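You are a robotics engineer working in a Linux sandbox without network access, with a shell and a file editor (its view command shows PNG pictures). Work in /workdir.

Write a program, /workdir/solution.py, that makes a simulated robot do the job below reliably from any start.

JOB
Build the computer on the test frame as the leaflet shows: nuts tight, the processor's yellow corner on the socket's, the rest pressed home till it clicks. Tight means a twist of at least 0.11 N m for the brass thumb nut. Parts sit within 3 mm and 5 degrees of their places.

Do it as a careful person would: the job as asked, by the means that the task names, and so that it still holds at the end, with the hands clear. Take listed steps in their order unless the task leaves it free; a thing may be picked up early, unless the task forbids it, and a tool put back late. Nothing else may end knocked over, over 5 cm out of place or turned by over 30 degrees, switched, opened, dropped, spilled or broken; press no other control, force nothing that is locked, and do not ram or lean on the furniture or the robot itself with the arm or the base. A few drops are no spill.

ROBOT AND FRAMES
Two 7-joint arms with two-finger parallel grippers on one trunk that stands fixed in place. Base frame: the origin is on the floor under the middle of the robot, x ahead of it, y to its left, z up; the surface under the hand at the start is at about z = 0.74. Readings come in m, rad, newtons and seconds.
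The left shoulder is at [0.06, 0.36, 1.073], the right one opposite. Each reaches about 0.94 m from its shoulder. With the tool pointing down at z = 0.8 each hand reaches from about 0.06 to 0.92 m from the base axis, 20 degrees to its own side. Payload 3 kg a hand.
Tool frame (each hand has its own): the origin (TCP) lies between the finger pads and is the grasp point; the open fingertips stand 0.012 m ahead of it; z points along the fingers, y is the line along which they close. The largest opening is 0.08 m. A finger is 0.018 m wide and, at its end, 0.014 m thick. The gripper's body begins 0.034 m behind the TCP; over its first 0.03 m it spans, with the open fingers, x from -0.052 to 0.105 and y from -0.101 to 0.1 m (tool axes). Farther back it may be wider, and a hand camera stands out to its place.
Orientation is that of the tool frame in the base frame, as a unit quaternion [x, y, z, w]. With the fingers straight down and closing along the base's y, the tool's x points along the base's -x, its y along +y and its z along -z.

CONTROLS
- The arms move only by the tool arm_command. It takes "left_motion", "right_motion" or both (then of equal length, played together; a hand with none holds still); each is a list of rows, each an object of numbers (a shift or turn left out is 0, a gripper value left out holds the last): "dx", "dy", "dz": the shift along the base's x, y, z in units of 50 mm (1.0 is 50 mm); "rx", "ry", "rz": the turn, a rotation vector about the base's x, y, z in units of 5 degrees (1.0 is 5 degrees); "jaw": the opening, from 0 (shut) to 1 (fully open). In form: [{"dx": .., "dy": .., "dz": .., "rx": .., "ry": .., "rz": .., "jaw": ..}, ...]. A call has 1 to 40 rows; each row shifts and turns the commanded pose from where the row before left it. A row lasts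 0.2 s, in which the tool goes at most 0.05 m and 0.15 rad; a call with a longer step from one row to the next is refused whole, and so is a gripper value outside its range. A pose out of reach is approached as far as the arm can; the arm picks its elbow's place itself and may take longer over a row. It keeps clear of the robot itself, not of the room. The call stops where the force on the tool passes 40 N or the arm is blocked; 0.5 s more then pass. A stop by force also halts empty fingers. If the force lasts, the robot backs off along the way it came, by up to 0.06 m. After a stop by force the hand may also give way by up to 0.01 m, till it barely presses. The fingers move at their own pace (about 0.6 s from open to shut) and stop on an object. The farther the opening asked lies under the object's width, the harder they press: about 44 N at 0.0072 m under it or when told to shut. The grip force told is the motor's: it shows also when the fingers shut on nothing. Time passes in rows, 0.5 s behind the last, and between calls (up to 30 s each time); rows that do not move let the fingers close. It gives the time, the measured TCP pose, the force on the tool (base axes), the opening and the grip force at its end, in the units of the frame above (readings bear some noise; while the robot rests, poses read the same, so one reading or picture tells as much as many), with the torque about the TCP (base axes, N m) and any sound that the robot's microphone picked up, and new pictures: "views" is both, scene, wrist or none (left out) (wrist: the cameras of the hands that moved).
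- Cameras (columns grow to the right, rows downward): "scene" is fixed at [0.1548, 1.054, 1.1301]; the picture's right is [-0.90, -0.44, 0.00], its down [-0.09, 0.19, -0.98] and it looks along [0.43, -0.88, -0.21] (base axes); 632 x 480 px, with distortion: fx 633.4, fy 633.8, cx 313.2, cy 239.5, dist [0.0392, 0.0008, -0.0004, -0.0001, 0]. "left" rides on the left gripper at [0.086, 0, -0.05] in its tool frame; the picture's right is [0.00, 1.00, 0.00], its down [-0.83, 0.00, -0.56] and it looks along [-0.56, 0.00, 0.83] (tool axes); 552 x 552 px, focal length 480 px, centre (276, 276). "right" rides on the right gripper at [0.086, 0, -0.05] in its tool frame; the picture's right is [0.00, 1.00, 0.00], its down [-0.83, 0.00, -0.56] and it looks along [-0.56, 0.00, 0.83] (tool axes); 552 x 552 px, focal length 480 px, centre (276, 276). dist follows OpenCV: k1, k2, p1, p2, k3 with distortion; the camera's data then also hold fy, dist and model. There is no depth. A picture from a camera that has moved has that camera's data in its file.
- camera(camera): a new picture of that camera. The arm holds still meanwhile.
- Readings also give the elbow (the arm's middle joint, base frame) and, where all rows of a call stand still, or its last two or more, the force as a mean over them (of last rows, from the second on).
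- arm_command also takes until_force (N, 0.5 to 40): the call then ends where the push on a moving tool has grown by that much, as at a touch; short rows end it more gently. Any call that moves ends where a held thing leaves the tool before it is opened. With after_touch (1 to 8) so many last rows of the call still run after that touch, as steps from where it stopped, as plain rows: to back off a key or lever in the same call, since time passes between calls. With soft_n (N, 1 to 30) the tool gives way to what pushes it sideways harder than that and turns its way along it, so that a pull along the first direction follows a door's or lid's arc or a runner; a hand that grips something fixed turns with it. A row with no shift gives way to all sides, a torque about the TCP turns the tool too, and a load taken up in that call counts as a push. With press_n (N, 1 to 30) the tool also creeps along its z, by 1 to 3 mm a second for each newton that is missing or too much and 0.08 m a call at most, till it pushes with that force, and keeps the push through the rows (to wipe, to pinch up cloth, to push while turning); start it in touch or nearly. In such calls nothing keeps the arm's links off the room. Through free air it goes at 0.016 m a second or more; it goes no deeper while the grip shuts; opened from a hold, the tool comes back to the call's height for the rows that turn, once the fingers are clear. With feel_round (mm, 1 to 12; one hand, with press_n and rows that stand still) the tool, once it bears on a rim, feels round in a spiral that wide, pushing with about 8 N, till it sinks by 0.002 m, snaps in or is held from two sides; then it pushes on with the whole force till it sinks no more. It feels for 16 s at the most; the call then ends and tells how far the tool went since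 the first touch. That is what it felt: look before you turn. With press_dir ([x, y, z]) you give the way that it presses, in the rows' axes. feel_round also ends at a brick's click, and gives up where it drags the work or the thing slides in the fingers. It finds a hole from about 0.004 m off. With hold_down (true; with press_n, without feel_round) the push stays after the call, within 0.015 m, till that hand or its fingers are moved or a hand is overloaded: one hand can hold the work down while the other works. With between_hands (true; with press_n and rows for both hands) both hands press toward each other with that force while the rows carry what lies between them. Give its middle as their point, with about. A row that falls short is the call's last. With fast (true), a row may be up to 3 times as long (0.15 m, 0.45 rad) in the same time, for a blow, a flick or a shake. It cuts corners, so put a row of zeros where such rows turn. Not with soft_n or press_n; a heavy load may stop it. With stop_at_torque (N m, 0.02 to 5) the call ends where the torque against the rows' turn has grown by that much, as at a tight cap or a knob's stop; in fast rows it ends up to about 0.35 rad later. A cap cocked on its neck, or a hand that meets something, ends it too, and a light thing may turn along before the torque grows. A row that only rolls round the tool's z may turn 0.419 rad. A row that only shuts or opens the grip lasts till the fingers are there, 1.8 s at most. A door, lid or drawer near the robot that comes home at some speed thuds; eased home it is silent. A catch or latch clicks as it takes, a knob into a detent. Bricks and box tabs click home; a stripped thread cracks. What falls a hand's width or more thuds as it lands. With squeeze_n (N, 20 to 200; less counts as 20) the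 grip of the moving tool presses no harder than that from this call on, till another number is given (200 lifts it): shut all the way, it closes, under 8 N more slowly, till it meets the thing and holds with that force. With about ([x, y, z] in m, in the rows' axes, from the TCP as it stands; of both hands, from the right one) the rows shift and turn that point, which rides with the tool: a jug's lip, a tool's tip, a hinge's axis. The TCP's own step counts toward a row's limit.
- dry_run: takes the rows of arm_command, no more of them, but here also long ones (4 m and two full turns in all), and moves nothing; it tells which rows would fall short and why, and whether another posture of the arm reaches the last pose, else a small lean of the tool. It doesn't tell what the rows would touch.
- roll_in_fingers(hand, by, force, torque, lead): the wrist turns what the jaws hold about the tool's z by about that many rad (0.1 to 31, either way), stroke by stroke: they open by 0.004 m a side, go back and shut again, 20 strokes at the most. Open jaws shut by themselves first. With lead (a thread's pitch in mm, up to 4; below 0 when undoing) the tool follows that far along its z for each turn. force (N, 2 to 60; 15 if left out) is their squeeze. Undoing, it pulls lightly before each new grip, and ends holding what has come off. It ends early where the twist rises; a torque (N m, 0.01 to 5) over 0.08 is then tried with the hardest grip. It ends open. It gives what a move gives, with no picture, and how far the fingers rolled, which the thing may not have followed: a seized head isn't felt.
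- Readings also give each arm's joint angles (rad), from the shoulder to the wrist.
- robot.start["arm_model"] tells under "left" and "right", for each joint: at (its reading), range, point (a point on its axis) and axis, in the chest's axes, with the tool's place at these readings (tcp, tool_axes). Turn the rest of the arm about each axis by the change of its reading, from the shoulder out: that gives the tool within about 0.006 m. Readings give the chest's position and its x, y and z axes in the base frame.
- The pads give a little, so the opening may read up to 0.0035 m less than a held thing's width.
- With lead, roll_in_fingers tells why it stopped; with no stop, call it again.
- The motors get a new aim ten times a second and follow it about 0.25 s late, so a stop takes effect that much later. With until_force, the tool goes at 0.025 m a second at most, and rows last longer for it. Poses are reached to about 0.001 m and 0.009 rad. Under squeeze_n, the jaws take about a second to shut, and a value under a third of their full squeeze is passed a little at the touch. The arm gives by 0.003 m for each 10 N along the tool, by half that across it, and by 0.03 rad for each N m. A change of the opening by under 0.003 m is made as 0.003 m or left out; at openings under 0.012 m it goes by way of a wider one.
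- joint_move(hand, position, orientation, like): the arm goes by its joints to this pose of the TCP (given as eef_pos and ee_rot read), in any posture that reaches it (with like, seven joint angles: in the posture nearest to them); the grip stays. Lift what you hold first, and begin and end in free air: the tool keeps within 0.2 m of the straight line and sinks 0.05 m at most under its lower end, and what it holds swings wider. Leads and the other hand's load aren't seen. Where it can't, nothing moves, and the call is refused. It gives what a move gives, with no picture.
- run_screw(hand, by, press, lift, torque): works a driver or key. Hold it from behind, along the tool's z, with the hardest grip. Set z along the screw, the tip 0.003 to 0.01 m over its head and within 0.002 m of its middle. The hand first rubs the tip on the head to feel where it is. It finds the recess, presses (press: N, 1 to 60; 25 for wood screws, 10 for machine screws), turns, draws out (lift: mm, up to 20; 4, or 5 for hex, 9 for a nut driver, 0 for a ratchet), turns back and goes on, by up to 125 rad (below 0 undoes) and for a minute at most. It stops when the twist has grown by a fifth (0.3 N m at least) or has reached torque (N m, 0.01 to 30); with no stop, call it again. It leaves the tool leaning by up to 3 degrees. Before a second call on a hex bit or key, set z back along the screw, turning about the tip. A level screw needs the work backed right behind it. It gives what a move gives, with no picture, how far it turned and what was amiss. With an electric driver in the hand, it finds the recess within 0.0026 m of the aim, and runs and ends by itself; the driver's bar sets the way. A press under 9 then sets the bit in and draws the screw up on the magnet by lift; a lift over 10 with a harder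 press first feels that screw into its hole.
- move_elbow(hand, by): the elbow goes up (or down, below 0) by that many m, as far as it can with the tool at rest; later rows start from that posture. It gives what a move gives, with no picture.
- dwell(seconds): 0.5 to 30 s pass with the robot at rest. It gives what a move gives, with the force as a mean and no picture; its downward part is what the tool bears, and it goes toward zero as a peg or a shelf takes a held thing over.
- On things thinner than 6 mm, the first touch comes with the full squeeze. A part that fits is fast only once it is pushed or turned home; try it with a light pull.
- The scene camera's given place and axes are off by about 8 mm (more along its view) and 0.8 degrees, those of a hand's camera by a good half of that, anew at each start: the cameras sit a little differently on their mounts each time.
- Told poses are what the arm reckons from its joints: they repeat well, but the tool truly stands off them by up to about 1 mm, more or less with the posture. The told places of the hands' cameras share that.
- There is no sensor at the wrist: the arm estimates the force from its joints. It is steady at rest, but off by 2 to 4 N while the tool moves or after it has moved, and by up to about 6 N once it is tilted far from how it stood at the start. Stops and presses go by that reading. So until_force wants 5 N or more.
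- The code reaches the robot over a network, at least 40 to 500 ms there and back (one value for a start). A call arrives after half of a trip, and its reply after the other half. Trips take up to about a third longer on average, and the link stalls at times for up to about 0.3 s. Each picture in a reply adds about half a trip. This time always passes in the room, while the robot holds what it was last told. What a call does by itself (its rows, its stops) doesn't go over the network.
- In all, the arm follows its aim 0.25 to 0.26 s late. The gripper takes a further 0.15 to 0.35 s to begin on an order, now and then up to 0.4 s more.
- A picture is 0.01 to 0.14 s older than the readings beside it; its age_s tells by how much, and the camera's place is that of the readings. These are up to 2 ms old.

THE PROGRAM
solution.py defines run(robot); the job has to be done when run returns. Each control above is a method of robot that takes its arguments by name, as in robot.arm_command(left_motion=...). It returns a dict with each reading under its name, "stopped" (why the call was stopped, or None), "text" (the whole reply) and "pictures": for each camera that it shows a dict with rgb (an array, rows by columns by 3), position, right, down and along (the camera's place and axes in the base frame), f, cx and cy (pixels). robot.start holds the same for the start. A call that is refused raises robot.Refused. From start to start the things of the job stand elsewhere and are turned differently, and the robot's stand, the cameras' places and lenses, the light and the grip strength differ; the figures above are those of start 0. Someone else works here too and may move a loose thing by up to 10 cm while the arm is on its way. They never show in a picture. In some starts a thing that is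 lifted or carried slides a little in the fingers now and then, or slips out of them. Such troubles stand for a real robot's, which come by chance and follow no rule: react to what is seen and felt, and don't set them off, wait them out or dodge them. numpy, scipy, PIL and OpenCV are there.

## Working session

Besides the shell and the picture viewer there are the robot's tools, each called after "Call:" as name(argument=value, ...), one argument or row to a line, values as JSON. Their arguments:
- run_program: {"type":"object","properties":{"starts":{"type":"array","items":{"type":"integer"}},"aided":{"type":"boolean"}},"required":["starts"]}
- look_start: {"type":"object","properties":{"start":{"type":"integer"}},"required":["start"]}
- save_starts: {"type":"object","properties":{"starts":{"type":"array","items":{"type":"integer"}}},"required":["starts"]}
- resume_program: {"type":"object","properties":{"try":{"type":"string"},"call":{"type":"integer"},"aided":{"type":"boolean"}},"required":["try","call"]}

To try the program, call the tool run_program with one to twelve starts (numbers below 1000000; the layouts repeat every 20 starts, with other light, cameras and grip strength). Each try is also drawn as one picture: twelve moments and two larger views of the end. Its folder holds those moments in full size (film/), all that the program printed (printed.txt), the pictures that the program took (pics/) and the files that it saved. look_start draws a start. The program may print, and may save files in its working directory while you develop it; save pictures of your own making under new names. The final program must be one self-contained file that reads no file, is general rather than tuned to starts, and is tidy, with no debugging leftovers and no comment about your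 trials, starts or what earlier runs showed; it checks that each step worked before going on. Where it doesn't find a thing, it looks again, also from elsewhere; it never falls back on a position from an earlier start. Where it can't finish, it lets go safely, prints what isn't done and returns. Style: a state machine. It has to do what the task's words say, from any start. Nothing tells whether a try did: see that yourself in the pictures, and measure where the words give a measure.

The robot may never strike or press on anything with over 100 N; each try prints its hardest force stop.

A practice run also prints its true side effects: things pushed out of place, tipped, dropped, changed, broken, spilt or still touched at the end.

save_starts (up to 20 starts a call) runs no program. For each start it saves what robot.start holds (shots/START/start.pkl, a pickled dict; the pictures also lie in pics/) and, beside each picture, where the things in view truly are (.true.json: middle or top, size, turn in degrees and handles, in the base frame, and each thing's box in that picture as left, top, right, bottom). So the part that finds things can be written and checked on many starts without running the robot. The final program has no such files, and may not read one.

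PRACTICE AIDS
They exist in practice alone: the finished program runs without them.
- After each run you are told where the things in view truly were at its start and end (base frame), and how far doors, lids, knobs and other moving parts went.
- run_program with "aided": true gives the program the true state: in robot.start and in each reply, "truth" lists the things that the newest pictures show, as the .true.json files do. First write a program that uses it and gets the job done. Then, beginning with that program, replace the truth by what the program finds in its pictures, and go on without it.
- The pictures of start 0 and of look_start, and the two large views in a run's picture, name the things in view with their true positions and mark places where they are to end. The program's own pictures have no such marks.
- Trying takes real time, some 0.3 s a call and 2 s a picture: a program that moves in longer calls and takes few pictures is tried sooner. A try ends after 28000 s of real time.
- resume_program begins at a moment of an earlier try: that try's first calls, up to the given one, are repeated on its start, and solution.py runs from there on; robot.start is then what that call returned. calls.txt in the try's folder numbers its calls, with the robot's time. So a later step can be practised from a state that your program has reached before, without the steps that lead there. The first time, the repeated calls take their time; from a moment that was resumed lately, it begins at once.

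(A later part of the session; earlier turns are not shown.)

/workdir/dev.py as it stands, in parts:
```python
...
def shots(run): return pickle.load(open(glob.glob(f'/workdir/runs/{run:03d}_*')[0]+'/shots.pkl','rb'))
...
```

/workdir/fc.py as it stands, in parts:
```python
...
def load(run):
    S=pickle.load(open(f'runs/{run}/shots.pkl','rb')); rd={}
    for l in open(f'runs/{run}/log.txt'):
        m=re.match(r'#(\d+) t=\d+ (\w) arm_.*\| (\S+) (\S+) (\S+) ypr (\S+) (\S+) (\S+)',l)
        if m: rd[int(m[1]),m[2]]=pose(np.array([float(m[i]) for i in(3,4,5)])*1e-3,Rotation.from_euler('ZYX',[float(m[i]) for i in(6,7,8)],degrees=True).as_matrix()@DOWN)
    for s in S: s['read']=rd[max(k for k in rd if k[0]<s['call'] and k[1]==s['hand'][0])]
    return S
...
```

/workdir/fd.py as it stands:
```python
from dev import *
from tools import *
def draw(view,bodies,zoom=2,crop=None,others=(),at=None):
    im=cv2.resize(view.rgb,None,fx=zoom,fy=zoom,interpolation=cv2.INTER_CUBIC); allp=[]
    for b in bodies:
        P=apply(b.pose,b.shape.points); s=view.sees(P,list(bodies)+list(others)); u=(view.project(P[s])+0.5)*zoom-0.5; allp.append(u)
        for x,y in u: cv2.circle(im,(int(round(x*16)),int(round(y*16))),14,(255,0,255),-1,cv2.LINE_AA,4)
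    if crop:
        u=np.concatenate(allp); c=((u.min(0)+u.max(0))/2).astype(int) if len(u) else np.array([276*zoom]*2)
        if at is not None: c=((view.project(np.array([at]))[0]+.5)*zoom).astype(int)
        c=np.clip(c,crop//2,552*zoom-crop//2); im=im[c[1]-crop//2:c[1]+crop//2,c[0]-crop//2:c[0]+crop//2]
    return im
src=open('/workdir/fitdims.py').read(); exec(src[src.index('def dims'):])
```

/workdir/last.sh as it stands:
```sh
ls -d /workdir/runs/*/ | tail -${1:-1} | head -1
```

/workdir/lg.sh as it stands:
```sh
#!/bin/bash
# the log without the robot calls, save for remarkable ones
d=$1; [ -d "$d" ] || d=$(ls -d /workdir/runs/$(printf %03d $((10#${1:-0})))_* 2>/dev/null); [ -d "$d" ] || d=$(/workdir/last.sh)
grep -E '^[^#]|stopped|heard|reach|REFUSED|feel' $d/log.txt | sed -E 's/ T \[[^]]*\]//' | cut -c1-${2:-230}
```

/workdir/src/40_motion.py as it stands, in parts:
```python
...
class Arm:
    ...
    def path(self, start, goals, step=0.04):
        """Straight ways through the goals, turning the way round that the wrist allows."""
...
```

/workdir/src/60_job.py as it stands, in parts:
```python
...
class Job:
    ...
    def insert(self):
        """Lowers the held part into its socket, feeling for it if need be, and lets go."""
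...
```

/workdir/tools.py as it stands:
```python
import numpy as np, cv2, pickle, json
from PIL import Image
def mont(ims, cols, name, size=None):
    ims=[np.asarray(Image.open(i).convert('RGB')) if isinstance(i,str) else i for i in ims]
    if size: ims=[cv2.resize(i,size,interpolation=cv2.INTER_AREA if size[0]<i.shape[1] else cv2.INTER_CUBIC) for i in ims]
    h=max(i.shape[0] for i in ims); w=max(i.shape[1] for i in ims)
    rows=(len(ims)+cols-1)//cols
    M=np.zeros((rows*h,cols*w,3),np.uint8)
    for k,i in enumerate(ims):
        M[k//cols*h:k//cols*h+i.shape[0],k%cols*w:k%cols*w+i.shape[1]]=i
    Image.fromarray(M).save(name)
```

Call:
run_program(
  starts=[20,21,22,23,24,25,26,27,28,29,31,32],
  aided=true,
)

```text
start 20: the program ran to its end; ended at 64 s after 30 calls; force stops 0; side effects: none; picture: runs/026_start20/film.png
truly, at the start (base frame, m): test frame middle [0.691, -0.006, 0.758], turned -180.0 degrees; mainboard middle [0.622, 0.233, 0.77], turned -88.0 degrees; processor middle [0.548, -0.305, 0.755], turned -92.0 degrees; brass thumb nut middle [0.749, 0.327, 0.752], turned -88.0 degrees; brass thumb nut middle [0.751, 0.272, 0.752], turned -88.0 degrees; brass thumb nut middle [0.753, 0.217, 0.752], turned -88.0 degrees; brass thumb nut middle [0.755, 0.162, 0.752], turned -88.0 degrees; processor heat sink middle [0.546, -0.38, 0.762], turned -92.0 degrees; processor fan middle [0.636, -0.383, 0.751], turned -92.0 degrees; copper chipset cooler middle [0.717, -0.216, 0.752], turned -92.0 degrees; yellow power module middle [0.634, -0.308, 0.761], turned -92.0 degrees; red memory module middle [0.587, -0.201, 0.761], turned -92.0 degrees; red memory module middle [0.586, -0.241, 0.761], turned -92.0 degrees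; purple graphics card middle [0.74, -0.347, 0.78], turned -92.0 degrees; black mainboard tray middle [0.651, 0.254, 0.746], turned -88.0 degrees; beige component tray middle [0.639, -0.298, 0.749], turned -92.0 degrees
truly, at the end (base frame, m): test frame middle [0.691, -0.006, 0.758], turned -180.0 degrees; mainboard middle [0.622, 0.233, 0.77], turned -88.0 degrees; processor middle [0.548, -0.305, 0.755], turned -92.0 degrees; brass thumb nut middle [0.749, 0.327, 0.752], turned -88.0 degrees; brass thumb nut middle [0.751, 0.272, 0.752], turned -88.0 degrees; brass thumb nut middle [0.753, 0.217, 0.752], turned -88.0 degrees; brass thumb nut middle [0.755, 0.162, 0.752], turned -88.0 degrees; processor heat sink middle [0.546, -0.38, 0.762], turned -92.0 degrees; processor fan middle [0.636, -0.383, 0.751], turned -92.0 degrees; copper chipset cooler middle [0.717, -0.216, 0.752], turned -92.0 degrees; yellow power module middle [0.634, -0.308, 0.761], turned -92.0 degrees; red memory module middle [0.587, -0.201, 0.761], turned -92.0 degrees; red memory module middle [0.586, -0.241, 0.761], turned -92.0 degrees; purple graphics card middle [0.74, -0.347, 0.78], turned -92.0 degrees; beige component tray middle [0.639, -0.298, 0.749], turned -92.0 degrees; black mainboard tray middle [0.651, 0.254, 0.746], turned -88.0 degrees
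Not done: mainboard, thumb nut, thumb nut, thumb nut, thumb nut, processor, chipset cooler, heat sink, fan, power module, memory module, memory module, graphics card. Last trouble: there is no free way for the left hand.

start 21: the program ran to its end; ended at 49 s after 22 calls; force stops 0; side effects: none; picture: runs/026_start21/film.png
truly, at the start (base frame, m): test frame middle [0.445, -0.163, 0.758], turned -89.0 degrees; mainboard middle [0.379, 0.086, 0.77], turned -130.0 degrees; processor middle [0.341, -0.494, 0.755], turned -86.0 degrees; brass thumb nut middle [0.539, 0.197, 0.752], turned -89.0 degrees; brass thumb nut middle [0.539, 0.142, 0.752], turned -89.0 degrees; brass thumb nut middle [0.54, 0.087, 0.752], turned -89.0 degrees; brass thumb nut middle [0.54, 0.032, 0.752], turned -89.0 degrees; processor heat sink middle [0.348, -0.569, 0.762], turned -86.0 degrees; processor fan middle [0.438, -0.562, 0.751], turned -86.0 degrees; copper chipset cooler middle [0.499, -0.386, 0.752], turned -86.0 degrees; yellow power module middle [0.473, -0.456, 0.75], turned 136.0 degrees; red memory module middle [0.369, -0.386, 0.761], turned -86.0 degrees; red memory module middle [0.372, -0.426, 0.761], turned -86.0 degrees; purple graphics card middle [0.537, -0.514, 0.78], turned -86.0 degrees; black mainboard tray middle [0.439, 0.125, 0.746], turned -89.0 degrees; beige component tray middle [0.431, -0.477, 0.749], turned -86.0 degrees
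truly, at the end (base frame, m): test frame middle [0.445, -0.163, 0.758], turned -89.0 degrees; mainboard middle [0.379, 0.086, 0.77], turned -130.0 degrees; processor middle [0.341, -0.494, 0.755], turned -86.0 degrees; brass thumb nut middle [0.539, 0.197, 0.752], turned -89.0 degrees; brass thumb nut middle [0.539, 0.142, 0.752], turned -89.0 degrees; brass thumb nut middle [0.54, 0.087, 0.752], turned -89.0 degrees; brass thumb nut middle [0.54, 0.032, 0.752], turned -89.0 degrees; processor heat sink middle [0.348, -0.569, 0.762], turned -86.0 degrees; processor fan middle [0.438, -0.562, 0.751], turned -86.0 degrees; copper chipset cooler middle [0.499, -0.386, 0.752], turned -86.0 degrees; yellow power module middle [0.473, -0.456, 0.75], turned 136.0 degrees; red memory module middle [0.369, -0.386, 0.761], turned -86.0 degrees; red memory module middle [0.372, -0.426, 0.761], turned -86.0 degrees; purple graphics card middle [0.537, -0.514, 0.78], turned -86.0 degrees; beige component tray middle [0.431, -0.477, 0.749], turned -86.0 degrees; black mainboard tray middle [0.439, 0.125, 0.746], turned -89.0 degrees
Not done: mainboard, thumb nut, thumb nut, thumb nut, thumb nut, processor, chipset cooler, heat sink, fan, power module, memory module, memory module, graphics card. Last trouble: None.

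start 22: the program ran to its end; ended at 43 s after 23 calls; force stops 0; side effects: none; picture: runs/026_start22/film.png
truly, at the start (base frame, m): test frame middle [0.588, 0.04, 0.758], turned -161.0 degrees; mainboard middle [0.554, 0.315, 0.77], turned -93.0 degrees; processor middle [0.501, -0.275, 0.755], turned -97.0 degrees; brass thumb nut middle [0.689, 0.398, 0.752], turned -93.0 degrees; brass thumb nut middle [0.686, 0.343, 0.752], turned -93.0 degrees; brass thumb nut middle [0.682, 0.288, 0.752], turned -93.0 degrees; brass thumb nut middle [0.679, 0.233, 0.752], turned -93.0 degrees; processor heat sink middle [0.492, -0.35, 0.762], turned -97.0 degrees; processor fan middle [0.581, -0.361, 0.751], turned -97.0 degrees; copper chipset cooler middle [0.677, -0.202, 0.752], turned -97.0 degrees; yellow power module middle [0.613, -0.264, 0.75], turned 72.0 degrees; red memory module middle [0.55, -0.176, 0.761], turned -97.0 degrees; red memory module middle [0.545, -0.215, 0.761], turned -97.0 degrees; purple graphics card middle [0.689, -0.335, 0.78], turned -97.0 degrees; black mainboard tray middle [0.585, 0.334, 0.746], turned -93.0 degrees; beige component tray middle [0.592, -0.277, 0.749], turned -97.0 degrees
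truly, at the end (base frame, m): test frame middle [0.588, 0.04, 0.758], turned -161.0 degrees; mainboard middle [0.554, 0.315, 0.77], turned -93.0 degrees; processor middle [0.501, -0.275, 0.755], turned -97.0 degrees; brass thumb nut middle [0.689, 0.398, 0.752], turned -93.0 degrees; brass thumb nut middle [0.686, 0.343, 0.752], turned -93.0 degrees; brass thumb nut middle [0.682, 0.288, 0.752], turned -93.0 degrees; brass thumb nut middle [0.679, 0.233, 0.752], turned -93.0 degrees; processor heat sink middle [0.492, -0.35, 0.762], turned -97.0 degrees; processor fan middle [0.581, -0.361, 0.751], turned -97.0 degrees; copper chipset cooler middle [0.677, -0.202, 0.752], turned -97.0 degrees; yellow power module middle [0.613, -0.264, 0.75], turned 72.0 degrees; red memory module middle [0.55, -0.176, 0.761], turned -97.0 degrees; red memory module middle [0.545, -0.215, 0.761], turned -97.0 degrees; purple graphics card middle [0.689, -0.335, 0.78], turned -97.0 degrees; beige component tray middle [0.592, -0.277, 0.749], turned -97.0 degrees; black mainboard tray middle [0.585, 0.334, 0.746], turned -93.0 degrees
Not done: mainboard, thumb nut, thumb nut, thumb nut, thumb nut, processor, chipset cooler, heat sink, fan, power module, memory module, memory module, graphics card. Last trouble: None.

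start 23: the program ran to its end; ended at 45 s after 22 calls; force stops 0; side effects: none; picture: runs/026_start23/film.png
truly, at the start (base frame, m): test frame middle [0.483, -0.066, 0.758], turned -78.0 degrees; mainboard middle [0.429, 0.279, 0.77], turned 166.0 degrees; processor middle [0.386, -0.349, 0.755], turned -91.0 degrees; brass thumb nut middle [0.596, 0.288, 0.752], turned -95.0 degrees; brass thumb nut middle [0.591, 0.234, 0.752], turned -95.0 degrees; brass thumb nut middle [0.586, 0.179, 0.752], turned -95.0 degrees; brass thumb nut middle [0.581, 0.124, 0.752], turned -95.0 degrees; processor heat sink middle [0.386, -0.424, 0.762], turned -91.0 degrees; processor fan middle [0.476, -0.426, 0.751], turned -91.0 degrees; copper chipset cooler middle [0.554, -0.257, 0.752], turned -91.0 degrees; yellow power module middle [0.472, -0.351, 0.761], turned -91.0 degrees; red memory module middle [0.424, -0.245, 0.761], turned -91.0 degrees; red memory module middle [0.424, -0.285, 0.761], turned -91.0 degrees; purple graphics card middle [0.58, -0.388, 0.78], turned -91.0 degrees; beige component tray middle [0.478, -0.341, 0.749], turned -91.0 degrees; black mainboard tray middle [0.49, 0.228, 0.746], turned -95.0 degrees
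truly, at the end (base frame, m): test frame middle [0.483, -0.066, 0.758], turned -78.0 degrees; mainboard middle [0.429, 0.279, 0.77], turned 166.0 degrees; processor middle [0.386, -0.349, 0.755], turned -91.0 degrees; brass thumb nut middle [0.596, 0.288, 0.752], turned -95.0 degrees; brass thumb nut middle [0.591, 0.234, 0.752], turned -95.0 degrees; brass thumb nut middle [0.586, 0.179, 0.752], turned -95.0 degrees; brass thumb nut middle [0.581, 0.124, 0.752], turned -95.0 degrees; processor heat sink middle [0.386, -0.424, 0.762], turned -91.0 degrees; processor fan middle [0.476, -0.426, 0.751], turned -91.0 degrees; copper chipset cooler middle [0.554, -0.257, 0.752], turned -91.0 degrees; yellow power module middle [0.472, -0.351, 0.761], turned -91.0 degrees; red memory module middle [0.424, -0.245, 0.761], turned -91.0 degrees; red memory module middle [0.424, -0.285, 0.761], turned -91.0 degrees; purple graphics card middle [0.58, -0.388, 0.78], turned -91.0 degrees; beige component tray middle [0.478, -0.341, 0.749], turned -91.0 degrees; black mainboard tray middle [0.49, 0.228, 0.746], turned -95.0 degrees
Not done: mainboard, thumb nut, thumb nut, thumb nut, thumb nut, processor, chipset cooler, heat sink, fan, power module, memory module, memory module, graphics card. Last trouble: None.

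start 24: the program ran to its end; ended at 46 s after 22 calls; force stops 0; side effects: none; picture: runs/026_start24/film.png
truly, at the start (base frame, m): test frame middle [0.365, -0.16, 0.758], turned -177.0 degrees; mainboard middle [0.38, 0.165, 0.77], turned -173.0 degrees; processor middle [0.313, -0.445, 0.755], turned -93.0 degrees; brass thumb nut middle [0.49, 0.196, 0.752], turned -85.0 degrees; brass thumb nut middle [0.494, 0.141, 0.752], turned -85.0 degrees; brass thumb nut middle [0.499, 0.086, 0.752], turned -85.0 degrees; brass thumb nut middle [0.503, 0.031, 0.752], turned -85.0 degrees; processor heat sink middle [0.31, -0.519, 0.762], turned -93.0 degrees; processor fan middle [0.4, -0.524, 0.751], turned -93.0 degrees; copper chipset cooler middle [0.483, -0.357, 0.752], turned -93.0 degrees; yellow power module middle [0.399, -0.449, 0.761], turned -93.0 degrees; red memory module middle [0.354, -0.341, 0.761], turned -93.0 degrees; red memory module middle [0.352, -0.381, 0.761], turned -93.0 degrees; purple graphics card middle [0.505, -0.489, 0.78], turned -93.0 degrees; computer leaflet middle [0.683, -0.115, 0.873], turned -94.0 degrees; beige component tray middle [0.404, -0.439, 0.749], turned -93.0 degrees
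truly, at the end (base frame, m): test frame middle [0.365, -0.16, 0.758], turned -177.0 degrees; mainboard middle [0.38, 0.165, 0.77], turned -173.0 degrees; processor middle [0.313, -0.445, 0.755], turned -93.0 degrees; brass thumb nut middle [0.49, 0.196, 0.752], turned -85.0 degrees; brass thumb nut middle [0.494, 0.141, 0.752], turned -85.0 degrees; brass thumb nut middle [0.499, 0.086, 0.752], turned -85.0 degrees; brass thumb nut middle [0.503, 0.031, 0.752], turned -85.0 degrees; processor heat sink middle [0.31, -0.519, 0.762], turned -93.0 degrees; processor fan middle [0.4, -0.524, 0.751], turned -93.0 degrees; copper chipset cooler middle [0.483, -0.357, 0.752], turned -93.0 degrees; yellow power module middle [0.399, -0.449, 0.761], turned -93.0 degrees; red memory module middle [0.354, -0.341, 0.761], turned -93.0 degrees; red memory module middle [0.352, -0.381, 0.761], turned -93.0 degrees; purple graphics card middle [0.505, -0.489, 0.78], turned -93.0 degrees; beige component tray middle [0.404, -0.439, 0.749], turned -93.0 degrees; black mainboard tray middle [0.396, 0.118, 0.746], turned -85.0 degrees
Not done: mainboard, thumb nut, thumb nut, thumb nut, thumb nut, processor, chipset cooler, heat sink, fan, power module, memory module, memory module, graphics card. Last trouble: None.

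start 25: the program ran to its end; ended at 41 s after 22 calls; force stops 0; side effects: none; picture: runs/026_start25/film.png
truly, at the start (base frame, m): test frame middle [0.417, -0.122, 0.758], turned 169.0 degrees; mainboard middle [0.405, 0.148, 0.77], turned -93.0 degrees; processor middle [0.357, -0.412, 0.755], turned -91.0 degrees; brass thumb nut middle [0.539, 0.232, 0.752], turned -93.0 degrees; brass thumb nut middle [0.536, 0.177, 0.752], turned -93.0 degrees; brass thumb nut middle [0.534, 0.122, 0.752], turned -93.0 degrees; brass thumb nut middle [0.531, 0.067, 0.752], turned -93.0 degrees; processor heat sink middle [0.356, -0.487, 0.762], turned -91.0 degrees; processor fan middle [0.446, -0.488, 0.751], turned -91.0 degrees; copper chipset cooler middle [0.524, -0.319, 0.752], turned -91.0 degrees; yellow power module middle [0.443, -0.413, 0.761], turned -91.0 degrees; red memory module middle [0.394, -0.307, 0.761], turned -91.0 degrees; red memory module middle [0.394, -0.347, 0.761], turned -91.0 degrees; purple graphics card middle [0.55, -0.45, 0.78], turned -91.0 degrees; beige component tray middle [0.448, -0.403, 0.749], turned -91.0 degrees; computer leaflet middle [0.717, -0.098, 0.873], turned -90.0 degrees
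truly, at the end (base frame, m): test frame middle [0.417, -0.122, 0.758], turned 169.0 degrees; mainboard middle [0.405, 0.148, 0.77], turned -93.0 degrees; processor middle [0.357, -0.412, 0.755], turned -91.0 degrees; brass thumb nut middle [0.539, 0.232, 0.752], turned -93.0 degrees; brass thumb nut middle [0.536, 0.177, 0.752], turned -93.0 degrees; brass thumb nut middle [0.534, 0.122, 0.752], turned -93.0 degrees; brass thumb nut middle [0.531, 0.067, 0.752], turned -93.0 degrees; processor heat sink middle [0.356, -0.487, 0.762], turned -91.0 degrees; processor fan middle [0.446, -0.488, 0.751], turned -91.0 degrees; copper chipset cooler middle [0.524, -0.319, 0.752], turned -91.0 degrees; yellow power module middle [0.443, -0.413, 0.761], turned -91.0 degrees; red memory module middle [0.394, -0.307, 0.761], turned -91.0 degrees; red memory module middle [0.394, -0.347, 0.761], turned -91.0 degrees; purple graphics card middle [0.55, -0.45, 0.78], turned -91.0 degrees; beige component tray middle [0.448, -0.403, 0.749], turned -91.0 degrees; black mainboard tray middle [0.436, 0.167, 0.746], turned -93.0 degrees
Not done: mainboard, thumb nut, thumb nut, thumb nut, thumb nut, processor, chipset cooler, heat sink, fan, power module, memory module, memory module, graphics card. Last trouble: None.

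start 26: the program ran to its end; ended at 46 s after 23 calls; force stops 0; side effects: none; picture: runs/026_start26/film.png
truly, at the start (base frame, m): test frame middle [0.41, -0.159, 0.758], turned -82.0 degrees; mainboard middle [0.356, 0.126, 0.77], turned -98.0 degrees; processor middle [0.303, -0.481, 0.755], turned -92.0 degrees; brass thumb nut middle [0.498, 0.196, 0.752], turned -98.0 degrees; brass thumb nut middle [0.49, 0.141, 0.752], turned -98.0 degrees; brass thumb nut middle [0.482, 0.087, 0.752], turned -98.0 degrees; brass thumb nut middle [0.474, 0.033, 0.752], turned -98.0 degrees; processor heat sink middle [0.302, -0.556, 0.762], turned -92.0 degrees; processor fan middle [0.392, -0.559, 0.751], turned -92.0 degrees; copper chipset cooler middle [0.473, -0.392, 0.752], turned -92.0 degrees; yellow power module middle [0.418, -0.459, 0.75], turned 85.0 degrees; red memory module middle [0.343, -0.377, 0.761], turned -92.0 degrees; red memory module middle [0.342, -0.417, 0.761], turned -92.0 degrees; purple graphics card middle [0.496, -0.523, 0.78], turned -92.0 degrees; black mainboard tray middle [0.389, 0.141, 0.746], turned -98.0 degrees; beige component tray middle [0.395, -0.474, 0.749], turned -92.0 degrees
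truly, at the end (base frame, m): test frame middle [0.41, -0.159, 0.758], turned -82.0 degrees; mainboard middle [0.356, 0.126, 0.77], turned -98.0 degrees; processor middle [0.303, -0.481, 0.755], turned -92.0 degrees; brass thumb nut middle [0.498, 0.196, 0.752], turned -98.0 degrees; brass thumb nut middle [0.49, 0.141, 0.752], turned -98.0 degrees; brass thumb nut middle [0.482, 0.087, 0.752], turned -98.0 degrees; brass thumb nut middle [0.474, 0.033, 0.752], turned -98.0 degrees; processor heat sink middle [0.302, -0.556, 0.762], turned -92.0 degrees; processor fan middle [0.392, -0.559, 0.751], turned -92.0 degrees; copper chipset cooler middle [0.473, -0.392, 0.752], turned -92.0 degrees; yellow power module middle [0.418, -0.459, 0.75], turned 85.0 degrees; red memory module middle [0.343, -0.377, 0.761], turned -92.0 degrees; red memory module middle [0.342, -0.417, 0.761], turned -92.0 degrees; purple graphics card middle [0.496, -0.523, 0.78], turned -92.0 degrees; beige component tray middle [0.395, -0.474, 0.749], turned -92.0 degrees; black mainboard tray middle [0.389, 0.141, 0.746], turned -98.0 degrees
Not done: mainboard, thumb nut, thumb nut, thumb nut, thumb nut, processor, chipset cooler, heat sink, fan, power module, memory module, memory module, graphics card. Last trouble: None.

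start 27: the program ran to its end; ended at 41 s after 23 calls; force stops 0; side effects: none; picture: runs/026_start27/film.png
truly, at the start (base frame, m): test frame middle [0.468, -0.014, 0.758], turned -109.0 degrees; mainboard middle [0.417, 0.289, 0.77], turned -111.0 degrees; processor middle [0.354, -0.305, 0.755], turned -90.0 degrees; brass thumb nut middle [0.554, 0.363, 0.752], turned -89.0 degrees; brass thumb nut middle [0.555, 0.308, 0.752], turned -89.0 degrees; brass thumb nut middle [0.557, 0.253, 0.752], turned -89.0 degrees; brass thumb nut middle [0.558, 0.198, 0.752], turned -89.0 degrees; processor heat sink middle [0.355, -0.38, 0.762], turned -90.0 degrees; processor fan middle [0.445, -0.38, 0.751], turned -90.0 degrees; copper chipset cooler middle [0.52, -0.21, 0.752], turned -90.0 degrees; yellow power module middle [0.414, -0.275, 0.75], turned 81.0 degrees; red memory module middle [0.39, -0.2, 0.761], turned -90.0 degrees; red memory module middle [0.39, -0.24, 0.761], turned -90.0 degrees; purple graphics card middle [0.548, -0.34, 0.78], turned -90.0 degrees; beige component tray middle [0.445, -0.295, 0.749], turned -90.0 degrees; black mainboard tray middle [0.456, 0.291, 0.746], turned -89.0 degrees
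truly, at the end (base frame, m): test frame middle [0.468, -0.014, 0.758], turned -109.0 degrees; mainboard middle [0.417, 0.289, 0.77], turned -111.0 degrees; processor middle [0.354, -0.305, 0.755], turned -90.0 degrees; brass thumb nut middle [0.554, 0.363, 0.752], turned -89.0 degrees; brass thumb nut middle [0.555, 0.308, 0.752], turned -89.0 degrees; brass thumb nut middle [0.557, 0.253, 0.752], turned -89.0 degrees; brass thumb nut middle [0.558, 0.198, 0.752], turned -89.0 degrees; processor heat sink middle [0.355, -0.38, 0.762], turned -90.0 degrees; processor fan middle [0.445, -0.38, 0.751], turned -90.0 degrees; copper chipset cooler middle [0.52, -0.21, 0.752], turned -90.0 degrees; yellow power module middle [0.414, -0.275, 0.75], turned 81.0 degrees; red memory module middle [0.39, -0.2, 0.761], turned -90.0 degrees; red memory module middle [0.39, -0.24, 0.761], turned -90.0 degrees; purple graphics card middle [0.548, -0.34, 0.78], turned -90.0 degrees; beige component tray middle [0.445, -0.295, 0.749], turned -90.0 degrees; black mainboard tray middle [0.456, 0.291, 0.746], turned -89.0 degrees
Not done: mainboard, thumb nut, thumb nut, thumb nut, thumb nut, processor, chipset cooler, heat sink, fan, power module, memory module, memory module, graphics card. Last trouble: None.

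start 28: the program ran to its end; ended at 43 s after 22 calls; force stops 0; side effects: none; picture: runs/026_start28/film.png
truly, at the start (base frame, m): test frame middle [0.382, -0.173, 0.758], turned -91.0 degrees; mainboard middle [0.353, 0.162, 0.77], turned -178.0 degrees; processor middle [0.289, -0.475, 0.755], turned -96.0 degrees; brass thumb nut middle [0.489, 0.195, 0.752], turned -86.0 degrees; brass thumb nut middle [0.493, 0.14, 0.752], turned -86.0 degrees; brass thumb nut middle [0.497, 0.085, 0.752], turned -86.0 degrees; brass thumb nut middle [0.501, 0.03, 0.752], turned -86.0 degrees; processor heat sink middle [0.282, -0.549, 0.762], turned -96.0 degrees; processor fan middle [0.372, -0.559, 0.751], turned -96.0 degrees; copper chipset cooler middle [0.464, -0.397, 0.752], turned -96.0 degrees; yellow power module middle [0.422, -0.481, 0.75], turned 4.0 degrees; red memory module middle [0.336, -0.374, 0.761], turned -96.0 degrees; red memory module middle [0.332, -0.414, 0.761], turned -96.0 degrees; purple graphics card middle [0.478, -0.53, 0.78], turned -96.0 degrees; beige component tray middle [0.381, -0.474, 0.749], turned -96.0 degrees; black mainboard tray middle [0.394, 0.117, 0.746], turned -86.0 degrees
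truly, at the end (base frame, m): test frame middle [0.382, -0.173, 0.758], turned -91.0 degrees; mainboard middle [0.353, 0.162, 0.77], turned -178.0 degrees; processor middle [0.289, -0.475, 0.755], turned -96.0 degrees; brass thumb nut middle [0.489, 0.195, 0.752], turned -86.0 degrees; brass thumb nut middle [0.493, 0.14, 0.752], turned -86.0 degrees; brass thumb nut middle [0.497, 0.085, 0.752], turned -86.0 degrees; brass thumb nut middle [0.501, 0.03, 0.752], turned -86.0 degrees; processor heat sink middle [0.282, -0.549, 0.762], turned -96.0 degrees; processor fan middle [0.372, -0.559, 0.751], turned -96.0 degrees; copper chipset cooler middle [0.464, -0.397, 0.752], turned -96.0 degrees; yellow power module middle [0.422, -0.481, 0.75], turned 4.0 degrees; red memory module middle [0.336, -0.374, 0.761], turned -96.0 degrees; red memory module middle [0.332, -0.414, 0.761], turned -96.0 degrees; purple graphics card middle [0.478, -0.53, 0.78], turned -96.0 degrees; beige component tray middle [0.381, -0.474, 0.749], turned -96.0 degrees; black mainboard tray middle [0.394, 0.117, 0.746], turned -86.0 degrees
Not done: mainboard, thumb nut, thumb nut, thumb nut, thumb nut, processor, chipset cooler, heat sink, fan, power module, memory module, memory module, graphics card. Last trouble: None.

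start 29: the program ran to its end; ended at 47 s after 22 calls; force stops 0; side effects: none; picture: runs/026_start29/film.png
truly, at the start (base frame, m): test frame middle [0.443, -0.018, 0.758], turned 77.0 degrees; mainboard middle [0.39, 0.306, 0.77], turned 157.0 degrees; processor middle [0.362, -0.307, 0.755], turned -89.0 degrees; brass thumb nut middle [0.554, 0.359, 0.752], turned -93.0 degrees; brass thumb nut middle [0.551, 0.304, 0.752], turned -93.0 degrees; brass thumb nut middle [0.549, 0.249, 0.752], turned -93.0 degrees; brass thumb nut middle [0.546, 0.194, 0.752], turned -93.0 degrees; processor heat sink middle [0.364, -0.382, 0.762], turned -89.0 degrees; processor fan middle [0.454, -0.381, 0.751], turned -89.0 degrees; copper chipset cooler middle [0.527, -0.21, 0.752], turned -89.0 degrees; yellow power module middle [0.448, -0.306, 0.761], turned -89.0 degrees; red memory module middle [0.397, -0.202, 0.761], turned -89.0 degrees; red memory module middle [0.398, -0.242, 0.761], turned -89.0 degrees; purple graphics card middle [0.557, -0.34, 0.78], turned -89.0 degrees; computer leaflet middle [0.732, -0.016, 0.873], turned -89.0 degrees; black mainboard tray middle [0.451, 0.293, 0.746], turned -93.0 degrees
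truly, at the end (base frame, m): test frame middle [0.443, -0.018, 0.758], turned 77.0 degrees; mainboard middle [0.39, 0.306, 0.77], turned 157.0 degrees; processor middle [0.362, -0.307, 0.755], turned -89.0 degrees; brass thumb nut middle [0.554, 0.359, 0.752], turned -93.0 degrees; brass thumb nut middle [0.551, 0.304, 0.752], turned -93.0 degrees; brass thumb nut middle [0.549, 0.249, 0.752], turned -93.0 degrees; brass thumb nut middle [0.546, 0.194, 0.752], turned -93.0 degrees; processor heat sink middle [0.364, -0.382, 0.762], turned -89.0 degrees; processor fan middle [0.454, -0.381, 0.751], turned -89.0 degrees; copper chipset cooler middle [0.527, -0.21, 0.752], turned -89.0 degrees; yellow power module middle [0.448, -0.306, 0.761], turned -89.0 degrees; red memory module middle [0.397, -0.202, 0.761], turned -89.0 degrees; red memory module middle [0.398, -0.242, 0.761], turned -89.0 degrees; purple graphics card middle [0.557, -0.34, 0.78], turned -89.0 degrees; beige component tray middle [0.453, -0.296, 0.749], turned -89.0 degrees; black mainboard tray middle [0.451, 0.293, 0.746], turned -93.0 degrees
Not done: mainboard, thumb nut, thumb nut, thumb nut, thumb nut, processor, chipset cooler, heat sink, fan, power module, memory module, memory module, graphics card. Last trouble: None.

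start 31: the program ran to its end; ended at 41 s after 23 calls; force stops 0; side effects: none; picture: runs/026_start31/film.png
truly, at the start (base frame, m): test frame middle [0.505, 0.023, 0.758], turned -91.0 degrees; mainboard middle [0.463, 0.283, 0.77], turned -95.0 degrees; processor middle [0.388, -0.33, 0.755], turned -85.0 degrees; brass thumb nut middle [0.6, 0.361, 0.752], turned -95.0 degrees; brass thumb nut middle [0.596, 0.307, 0.752], turned -95.0 degrees; brass thumb nut middle [0.591, 0.252, 0.752], turned -95.0 degrees; brass thumb nut middle [0.586, 0.197, 0.752], turned -95.0 degrees; processor heat sink middle [0.396, -0.405, 0.762], turned -85.0 degrees; processor fan middle [0.486, -0.396, 0.751], turned -85.0 degrees; copper chipset cooler middle [0.545, -0.22, 0.752], turned -85.0 degrees; yellow power module middle [0.474, -0.322, 0.761], turned -85.0 degrees; red memory module middle [0.414, -0.222, 0.761], turned -85.0 degrees; red memory module middle [0.418, -0.262, 0.761], turned -85.0 degrees; purple graphics card middle [0.585, -0.347, 0.78], turned -85.0 degrees; black mainboard tray middle [0.495, 0.3, 0.746], turned -95.0 degrees; beige component tray middle [0.478, -0.312, 0.749], turned -85.0 degrees
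truly, at the end (base frame, m): test frame middle [0.505, 0.023, 0.758], turned -91.0 degrees; mainboard middle [0.463, 0.283, 0.77], turned -95.0 degrees; processor middle [0.388, -0.33, 0.755], turned -85.0 degrees; brass thumb nut middle [0.6, 0.361, 0.752], turned -95.0 degrees; brass thumb nut middle [0.596, 0.307, 0.752], turned -95.0 degrees; brass thumb nut middle [0.591, 0.252, 0.752], turned -95.0 degrees; brass thumb nut middle [0.586, 0.197, 0.752], turned -95.0 degrees; processor heat sink middle [0.396, -0.405, 0.762], turned -85.0 degrees; processor fan middle [0.486, -0.396, 0.751], turned -85.0 degrees; copper chipset cooler middle [0.545, -0.22, 0.752], turned -85.0 degrees; yellow power module middle [0.474, -0.322, 0.761], turned -85.0 degrees; red memory module middle [0.414, -0.222, 0.761], turned -85.0 degrees; red memory module middle [0.418, -0.262, 0.761], turned -85.0 degrees; purple graphics card middle [0.585, -0.347, 0.78], turned -85.0 degrees; beige component tray middle [0.478, -0.312, 0.749], turned -85.0 degrees; black mainboard tray middle [0.495, 0.3, 0.746], turned -95.0 degrees
Not done: mainboard, thumb nut, thumb nut, thumb nut, thumb nut, processor, chipset cooler, heat sink, fan, power module, memory module, memory module, graphics card. Last trouble: None.

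start 32: the program ran to its end; ended at 41 s after 22 calls; force stops 0; side effects: none; picture: runs/026_start32/film.png
truly, at the start (base frame, m): test frame middle [0.458, -0.004, 0.758], turned -76.0 degrees; mainboard middle [0.413, 0.268, 0.77], turned -89.0 degrees; processor middle [0.349, -0.331, 0.755], turned -87.0 degrees; brass thumb nut middle [0.542, 0.36, 0.752], turned -89.0 degrees; brass thumb nut middle [0.543, 0.305, 0.752], turned -89.0 degrees; brass thumb nut middle [0.543, 0.25, 0.752], turned -89.0 degrees; brass thumb nut middle [0.544, 0.195, 0.752], turned -89.0 degrees; processor heat sink middle [0.353, -0.406, 0.762], turned -87.0 degrees; processor fan middle [0.443, -0.402, 0.751], turned -87.0 degrees; copper chipset cooler middle [0.51, -0.229, 0.752], turned -87.0 degrees; yellow power module middle [0.434, -0.327, 0.761], turned -87.0 degrees; red memory module middle [0.38, -0.224, 0.761], turned -87.0 degrees; red memory module middle [0.382, -0.264, 0.761], turned -87.0 degrees; purple graphics card middle [0.544, -0.357, 0.78], turned -87.0 degrees; beige component tray middle [0.439, -0.317, 0.749], turned -87.0 degrees; black mainboard tray middle [0.443, 0.289, 0.746], turned -89.0 degrees
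truly, at the end (base frame, m): test frame middle [0.458, -0.004, 0.758], turned -76.0 degrees; mainboard middle [0.413, 0.268, 0.77], turned -89.0 degrees; processor middle [0.349, -0.331, 0.755], turned -87.0 degrees; brass thumb nut middle [0.542, 0.36, 0.752], turned -89.0 degrees; brass thumb nut middle [0.543, 0.305, 0.752], turned -89.0 degrees; brass thumb nut middle [0.543, 0.25, 0.752], turned -89.0 degrees; brass thumb nut middle [0.544, 0.195, 0.752], turned -89.0 degrees; processor heat sink middle [0.353, -0.406, 0.762], turned -87.0 degrees; processor fan middle [0.443, -0.402, 0.751], turned -87.0 degrees; copper chipset cooler middle [0.51, -0.229, 0.752], turned -87.0 degrees; yellow power module middle [0.434, -0.327, 0.761], turned -87.0 degrees; red memory module middle [0.38, -0.224, 0.761], turned -87.0 degrees; red memory module middle [0.382, -0.264, 0.761], turned -87.0 degrees; purple graphics card middle [0.544, -0.357, 0.78], turned -87.0 degrees; beige component tray middle [0.439, -0.317, 0.749], turned -87.0 degrees; black mainboard tray middle [0.443, 0.289, 0.746], turned -89.0 degrees
Not done: mainboard, thumb nut, thumb nut, thumb nut, thumb nut, processor, chipset cooler, heat sink, fan, power module, memory module, memory module, graphics card. Last trouble: None.
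```

```bash
cd /workdir; for d in runs/026*; do echo $d $(grep -h "BEGIN\|END" $d/log.txt) $(tail -2 $d/log.txt | grep -o 'w [0-9.]*/[0-9]*'); done; ./lg.sh runs/026_start20 150 | grep -v follow | cut -c1-150 | head -40
```

```text
runs/026_start20 BEGIN 19:00:14 END real 43 w 79.9/0
runs/026_start21 BEGIN 18:59:51 END real 32 w 0.0/25
runs/026_start22 BEGIN 18:59:49 END real 29 w 0.0/23
runs/026_start23 BEGIN 19:00:11 END real 31 w 0.0/25
runs/026_start24 BEGIN 18:59:45 END real 32 w 0.0/29
runs/026_start25 BEGIN 18:59:21 END real 27 w 0.0/26
runs/026_start26 BEGIN 18:59:47 END real 31 w 0.0/22
runs/026_start27 BEGIN 19:00:09 END real 29 w 0.0/29
runs/026_start28 BEGIN 18:59:21 END real 28 w 0.0/20
runs/026_start29 BEGIN 19:00:09 END real 32 w 0.0/33
runs/026_start31 BEGIN 18:59:21 END real 27 w 0.0/25
runs/026_start32 BEGIN 18:59:23 END real 28 w 0.0/29
BEGIN 19:00:14
== survey:mainboard try 0 real 0 call 0
    detect test frame [('691.00 -6.00 740.00 / -180.00 0.00 0.00', 0.0)] 0.0s
    detect mainboard tray [] 0.0s
    detect component tray [('639.00 -298.00 740.00 / -92.00 0.00 0.00', 0.0)] 0.0s
    detect leaflet [] 0.0s
    detect mainboard tray [('651.00 254.00 740.00 / -88.00 0.00 0.00', 0.0)] 0.0s
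    detect leaflet [] 0.0s
    detect leaflet [] 0.0s
    detect leaflet [] 0.0s
    detect leaflet [] 0.0s
    detect leaflet [] 0.0s
    detect leaflet [] 0.0s
    detect leaflet [] 0.0s
    detect mainboard [('622.00 232.95 755.05 / -88.00 0.00 0.00', 0.0)] 0.1s
    detect thumb nut [('749.00 327.00 744.05 / -88.00 0.00 0.00', 0.0), ('751.00 272.00 744.05 / -88.00 0.00 0.00', 0.0), ('753.00 217.00 744.05 / -88
    detect processor [('550.93 -304.59 752.90 / -92.75 -0.00 -0.01', 0.57)] 0.0s
    detect chipset cooler [('717.37 -218.34 744.10 / -92.20 -0.02 0.00', 0.8)] 0.0s
    detect heat sink [('548.59 -377.56 744.30 / -92.33 0.01 0.02', 0.54)] 0.0s
    detect fan [('636.59 -381.24 744.25 / -92.64 0.02 -0.04', 0.58)] 0.0s
    detect power module [('639.62 -308.25 744.15 / -92.54 0.02 0.00', 0.72)] 0.0s
    detect memory module [('590.35 -202.77 741.65 / -92.27 0.00 -0.01', 0.72), ('587.68 -242.03 741.65 / -92.28 -0.02 -0.01', 0.62)] 0.1s
    detect graphics card [('739.99 -347.45 743.65 / -92.34 0.09 0.13', 0.38)] 0.1s
== recover:mainboard try 1 real 37 call 28
== find:mainboard try 1 real 37 call 28
!! TROUBLE find there is no free way for the left hand
== recover:mainboard try 2 real 38 call 28
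== find:mainboard try 2 real 38 call 28
!! TROUBLE find there is no free way for the left hand
== recover:mainboard try 3 real 38 call 28
== find:mainboard try 3 real 38 call 28
!! TROUBLE find there is no free way for the left hand
== recover:mainboard try 4 real 38 call 28
== find:mainboard try 4 real 38 call 28
!! TROUBLE find there is no free way for the left hand
== recover:mainboard try 5 real 38 call 28
== find:mainboard try 5 real 38 call 28
!! TROUBLE find there is no free way for the left hand
== recover:mainboard try 6 real 39 call 28
== find:mainboard try 6 real 39 call 28
```

```bash
cd /workdir && cat >> dev.py <<'E'
def shots_of(run,start): return pickle.load(open(f'/workdir/runs/{run:03d}_start{start}/shots.pkl','rb'))
E
cat > tmp/a.py <<'E'
import sys; sys.path.insert(0,'/workdir')
from fd import *
ims=[]
for st in (20,22,24,27,29):
    S=shots_of(26,st); print(st,len(S),[(s['hand'][0],(s['tool'][:3,3]*1e3).round()) for s in S][:5])
    for s in S[:3]+S[-5:-3]+S[-1:]: ims.append(np.asarray(s['rgb']))
mont(ims,6,'tmp/a.png',(320,320))
E
python3 tmp/a.py
```

```text
20 10 [('l', array([ 420.,  250., 1148.])), ('r', array([ 422.,  -50., 1149.])), ('r', array([ 421., -381., 1148.])), ('l', array([ 577.,    0., 1127.])), ('l', array([ 640.,  299., 1148.]))]
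22 7 [('l', array([ 423.,  250., 1148.])), ('r', array([ 422.,  -50., 1148.])), ('l', array([ 628.,  334., 1130.])), ('r', array([ 634., -276., 1130.])), ('l', array([679., 398., 974.]))]
24 7 [('l', array([ 421.,  249., 1147.])), ('r', array([ 421.,  -51., 1148.])), ('l', array([ 438.,  117., 1130.])), ('r', array([ 446., -440., 1130.])), ('l', array([531., 200., 970.]))]
27 7 [('l', array([ 421.,  250., 1148.])), ('r', array([ 421.,  -50., 1148.])), ('l', array([ 497.,  290., 1130.])), ('r', array([ 487., -296., 1130.])), ('l', array([598., 367., 970.]))]
29 7 [('l', array([ 421.,  252., 1148.])), ('r', array([ 421.,  -49., 1148.])), ('l', array([ 493.,  296., 1130.])), ('r', array([ 494., -294., 1130.])), ('l', array([594., 364., 970.]))]
```

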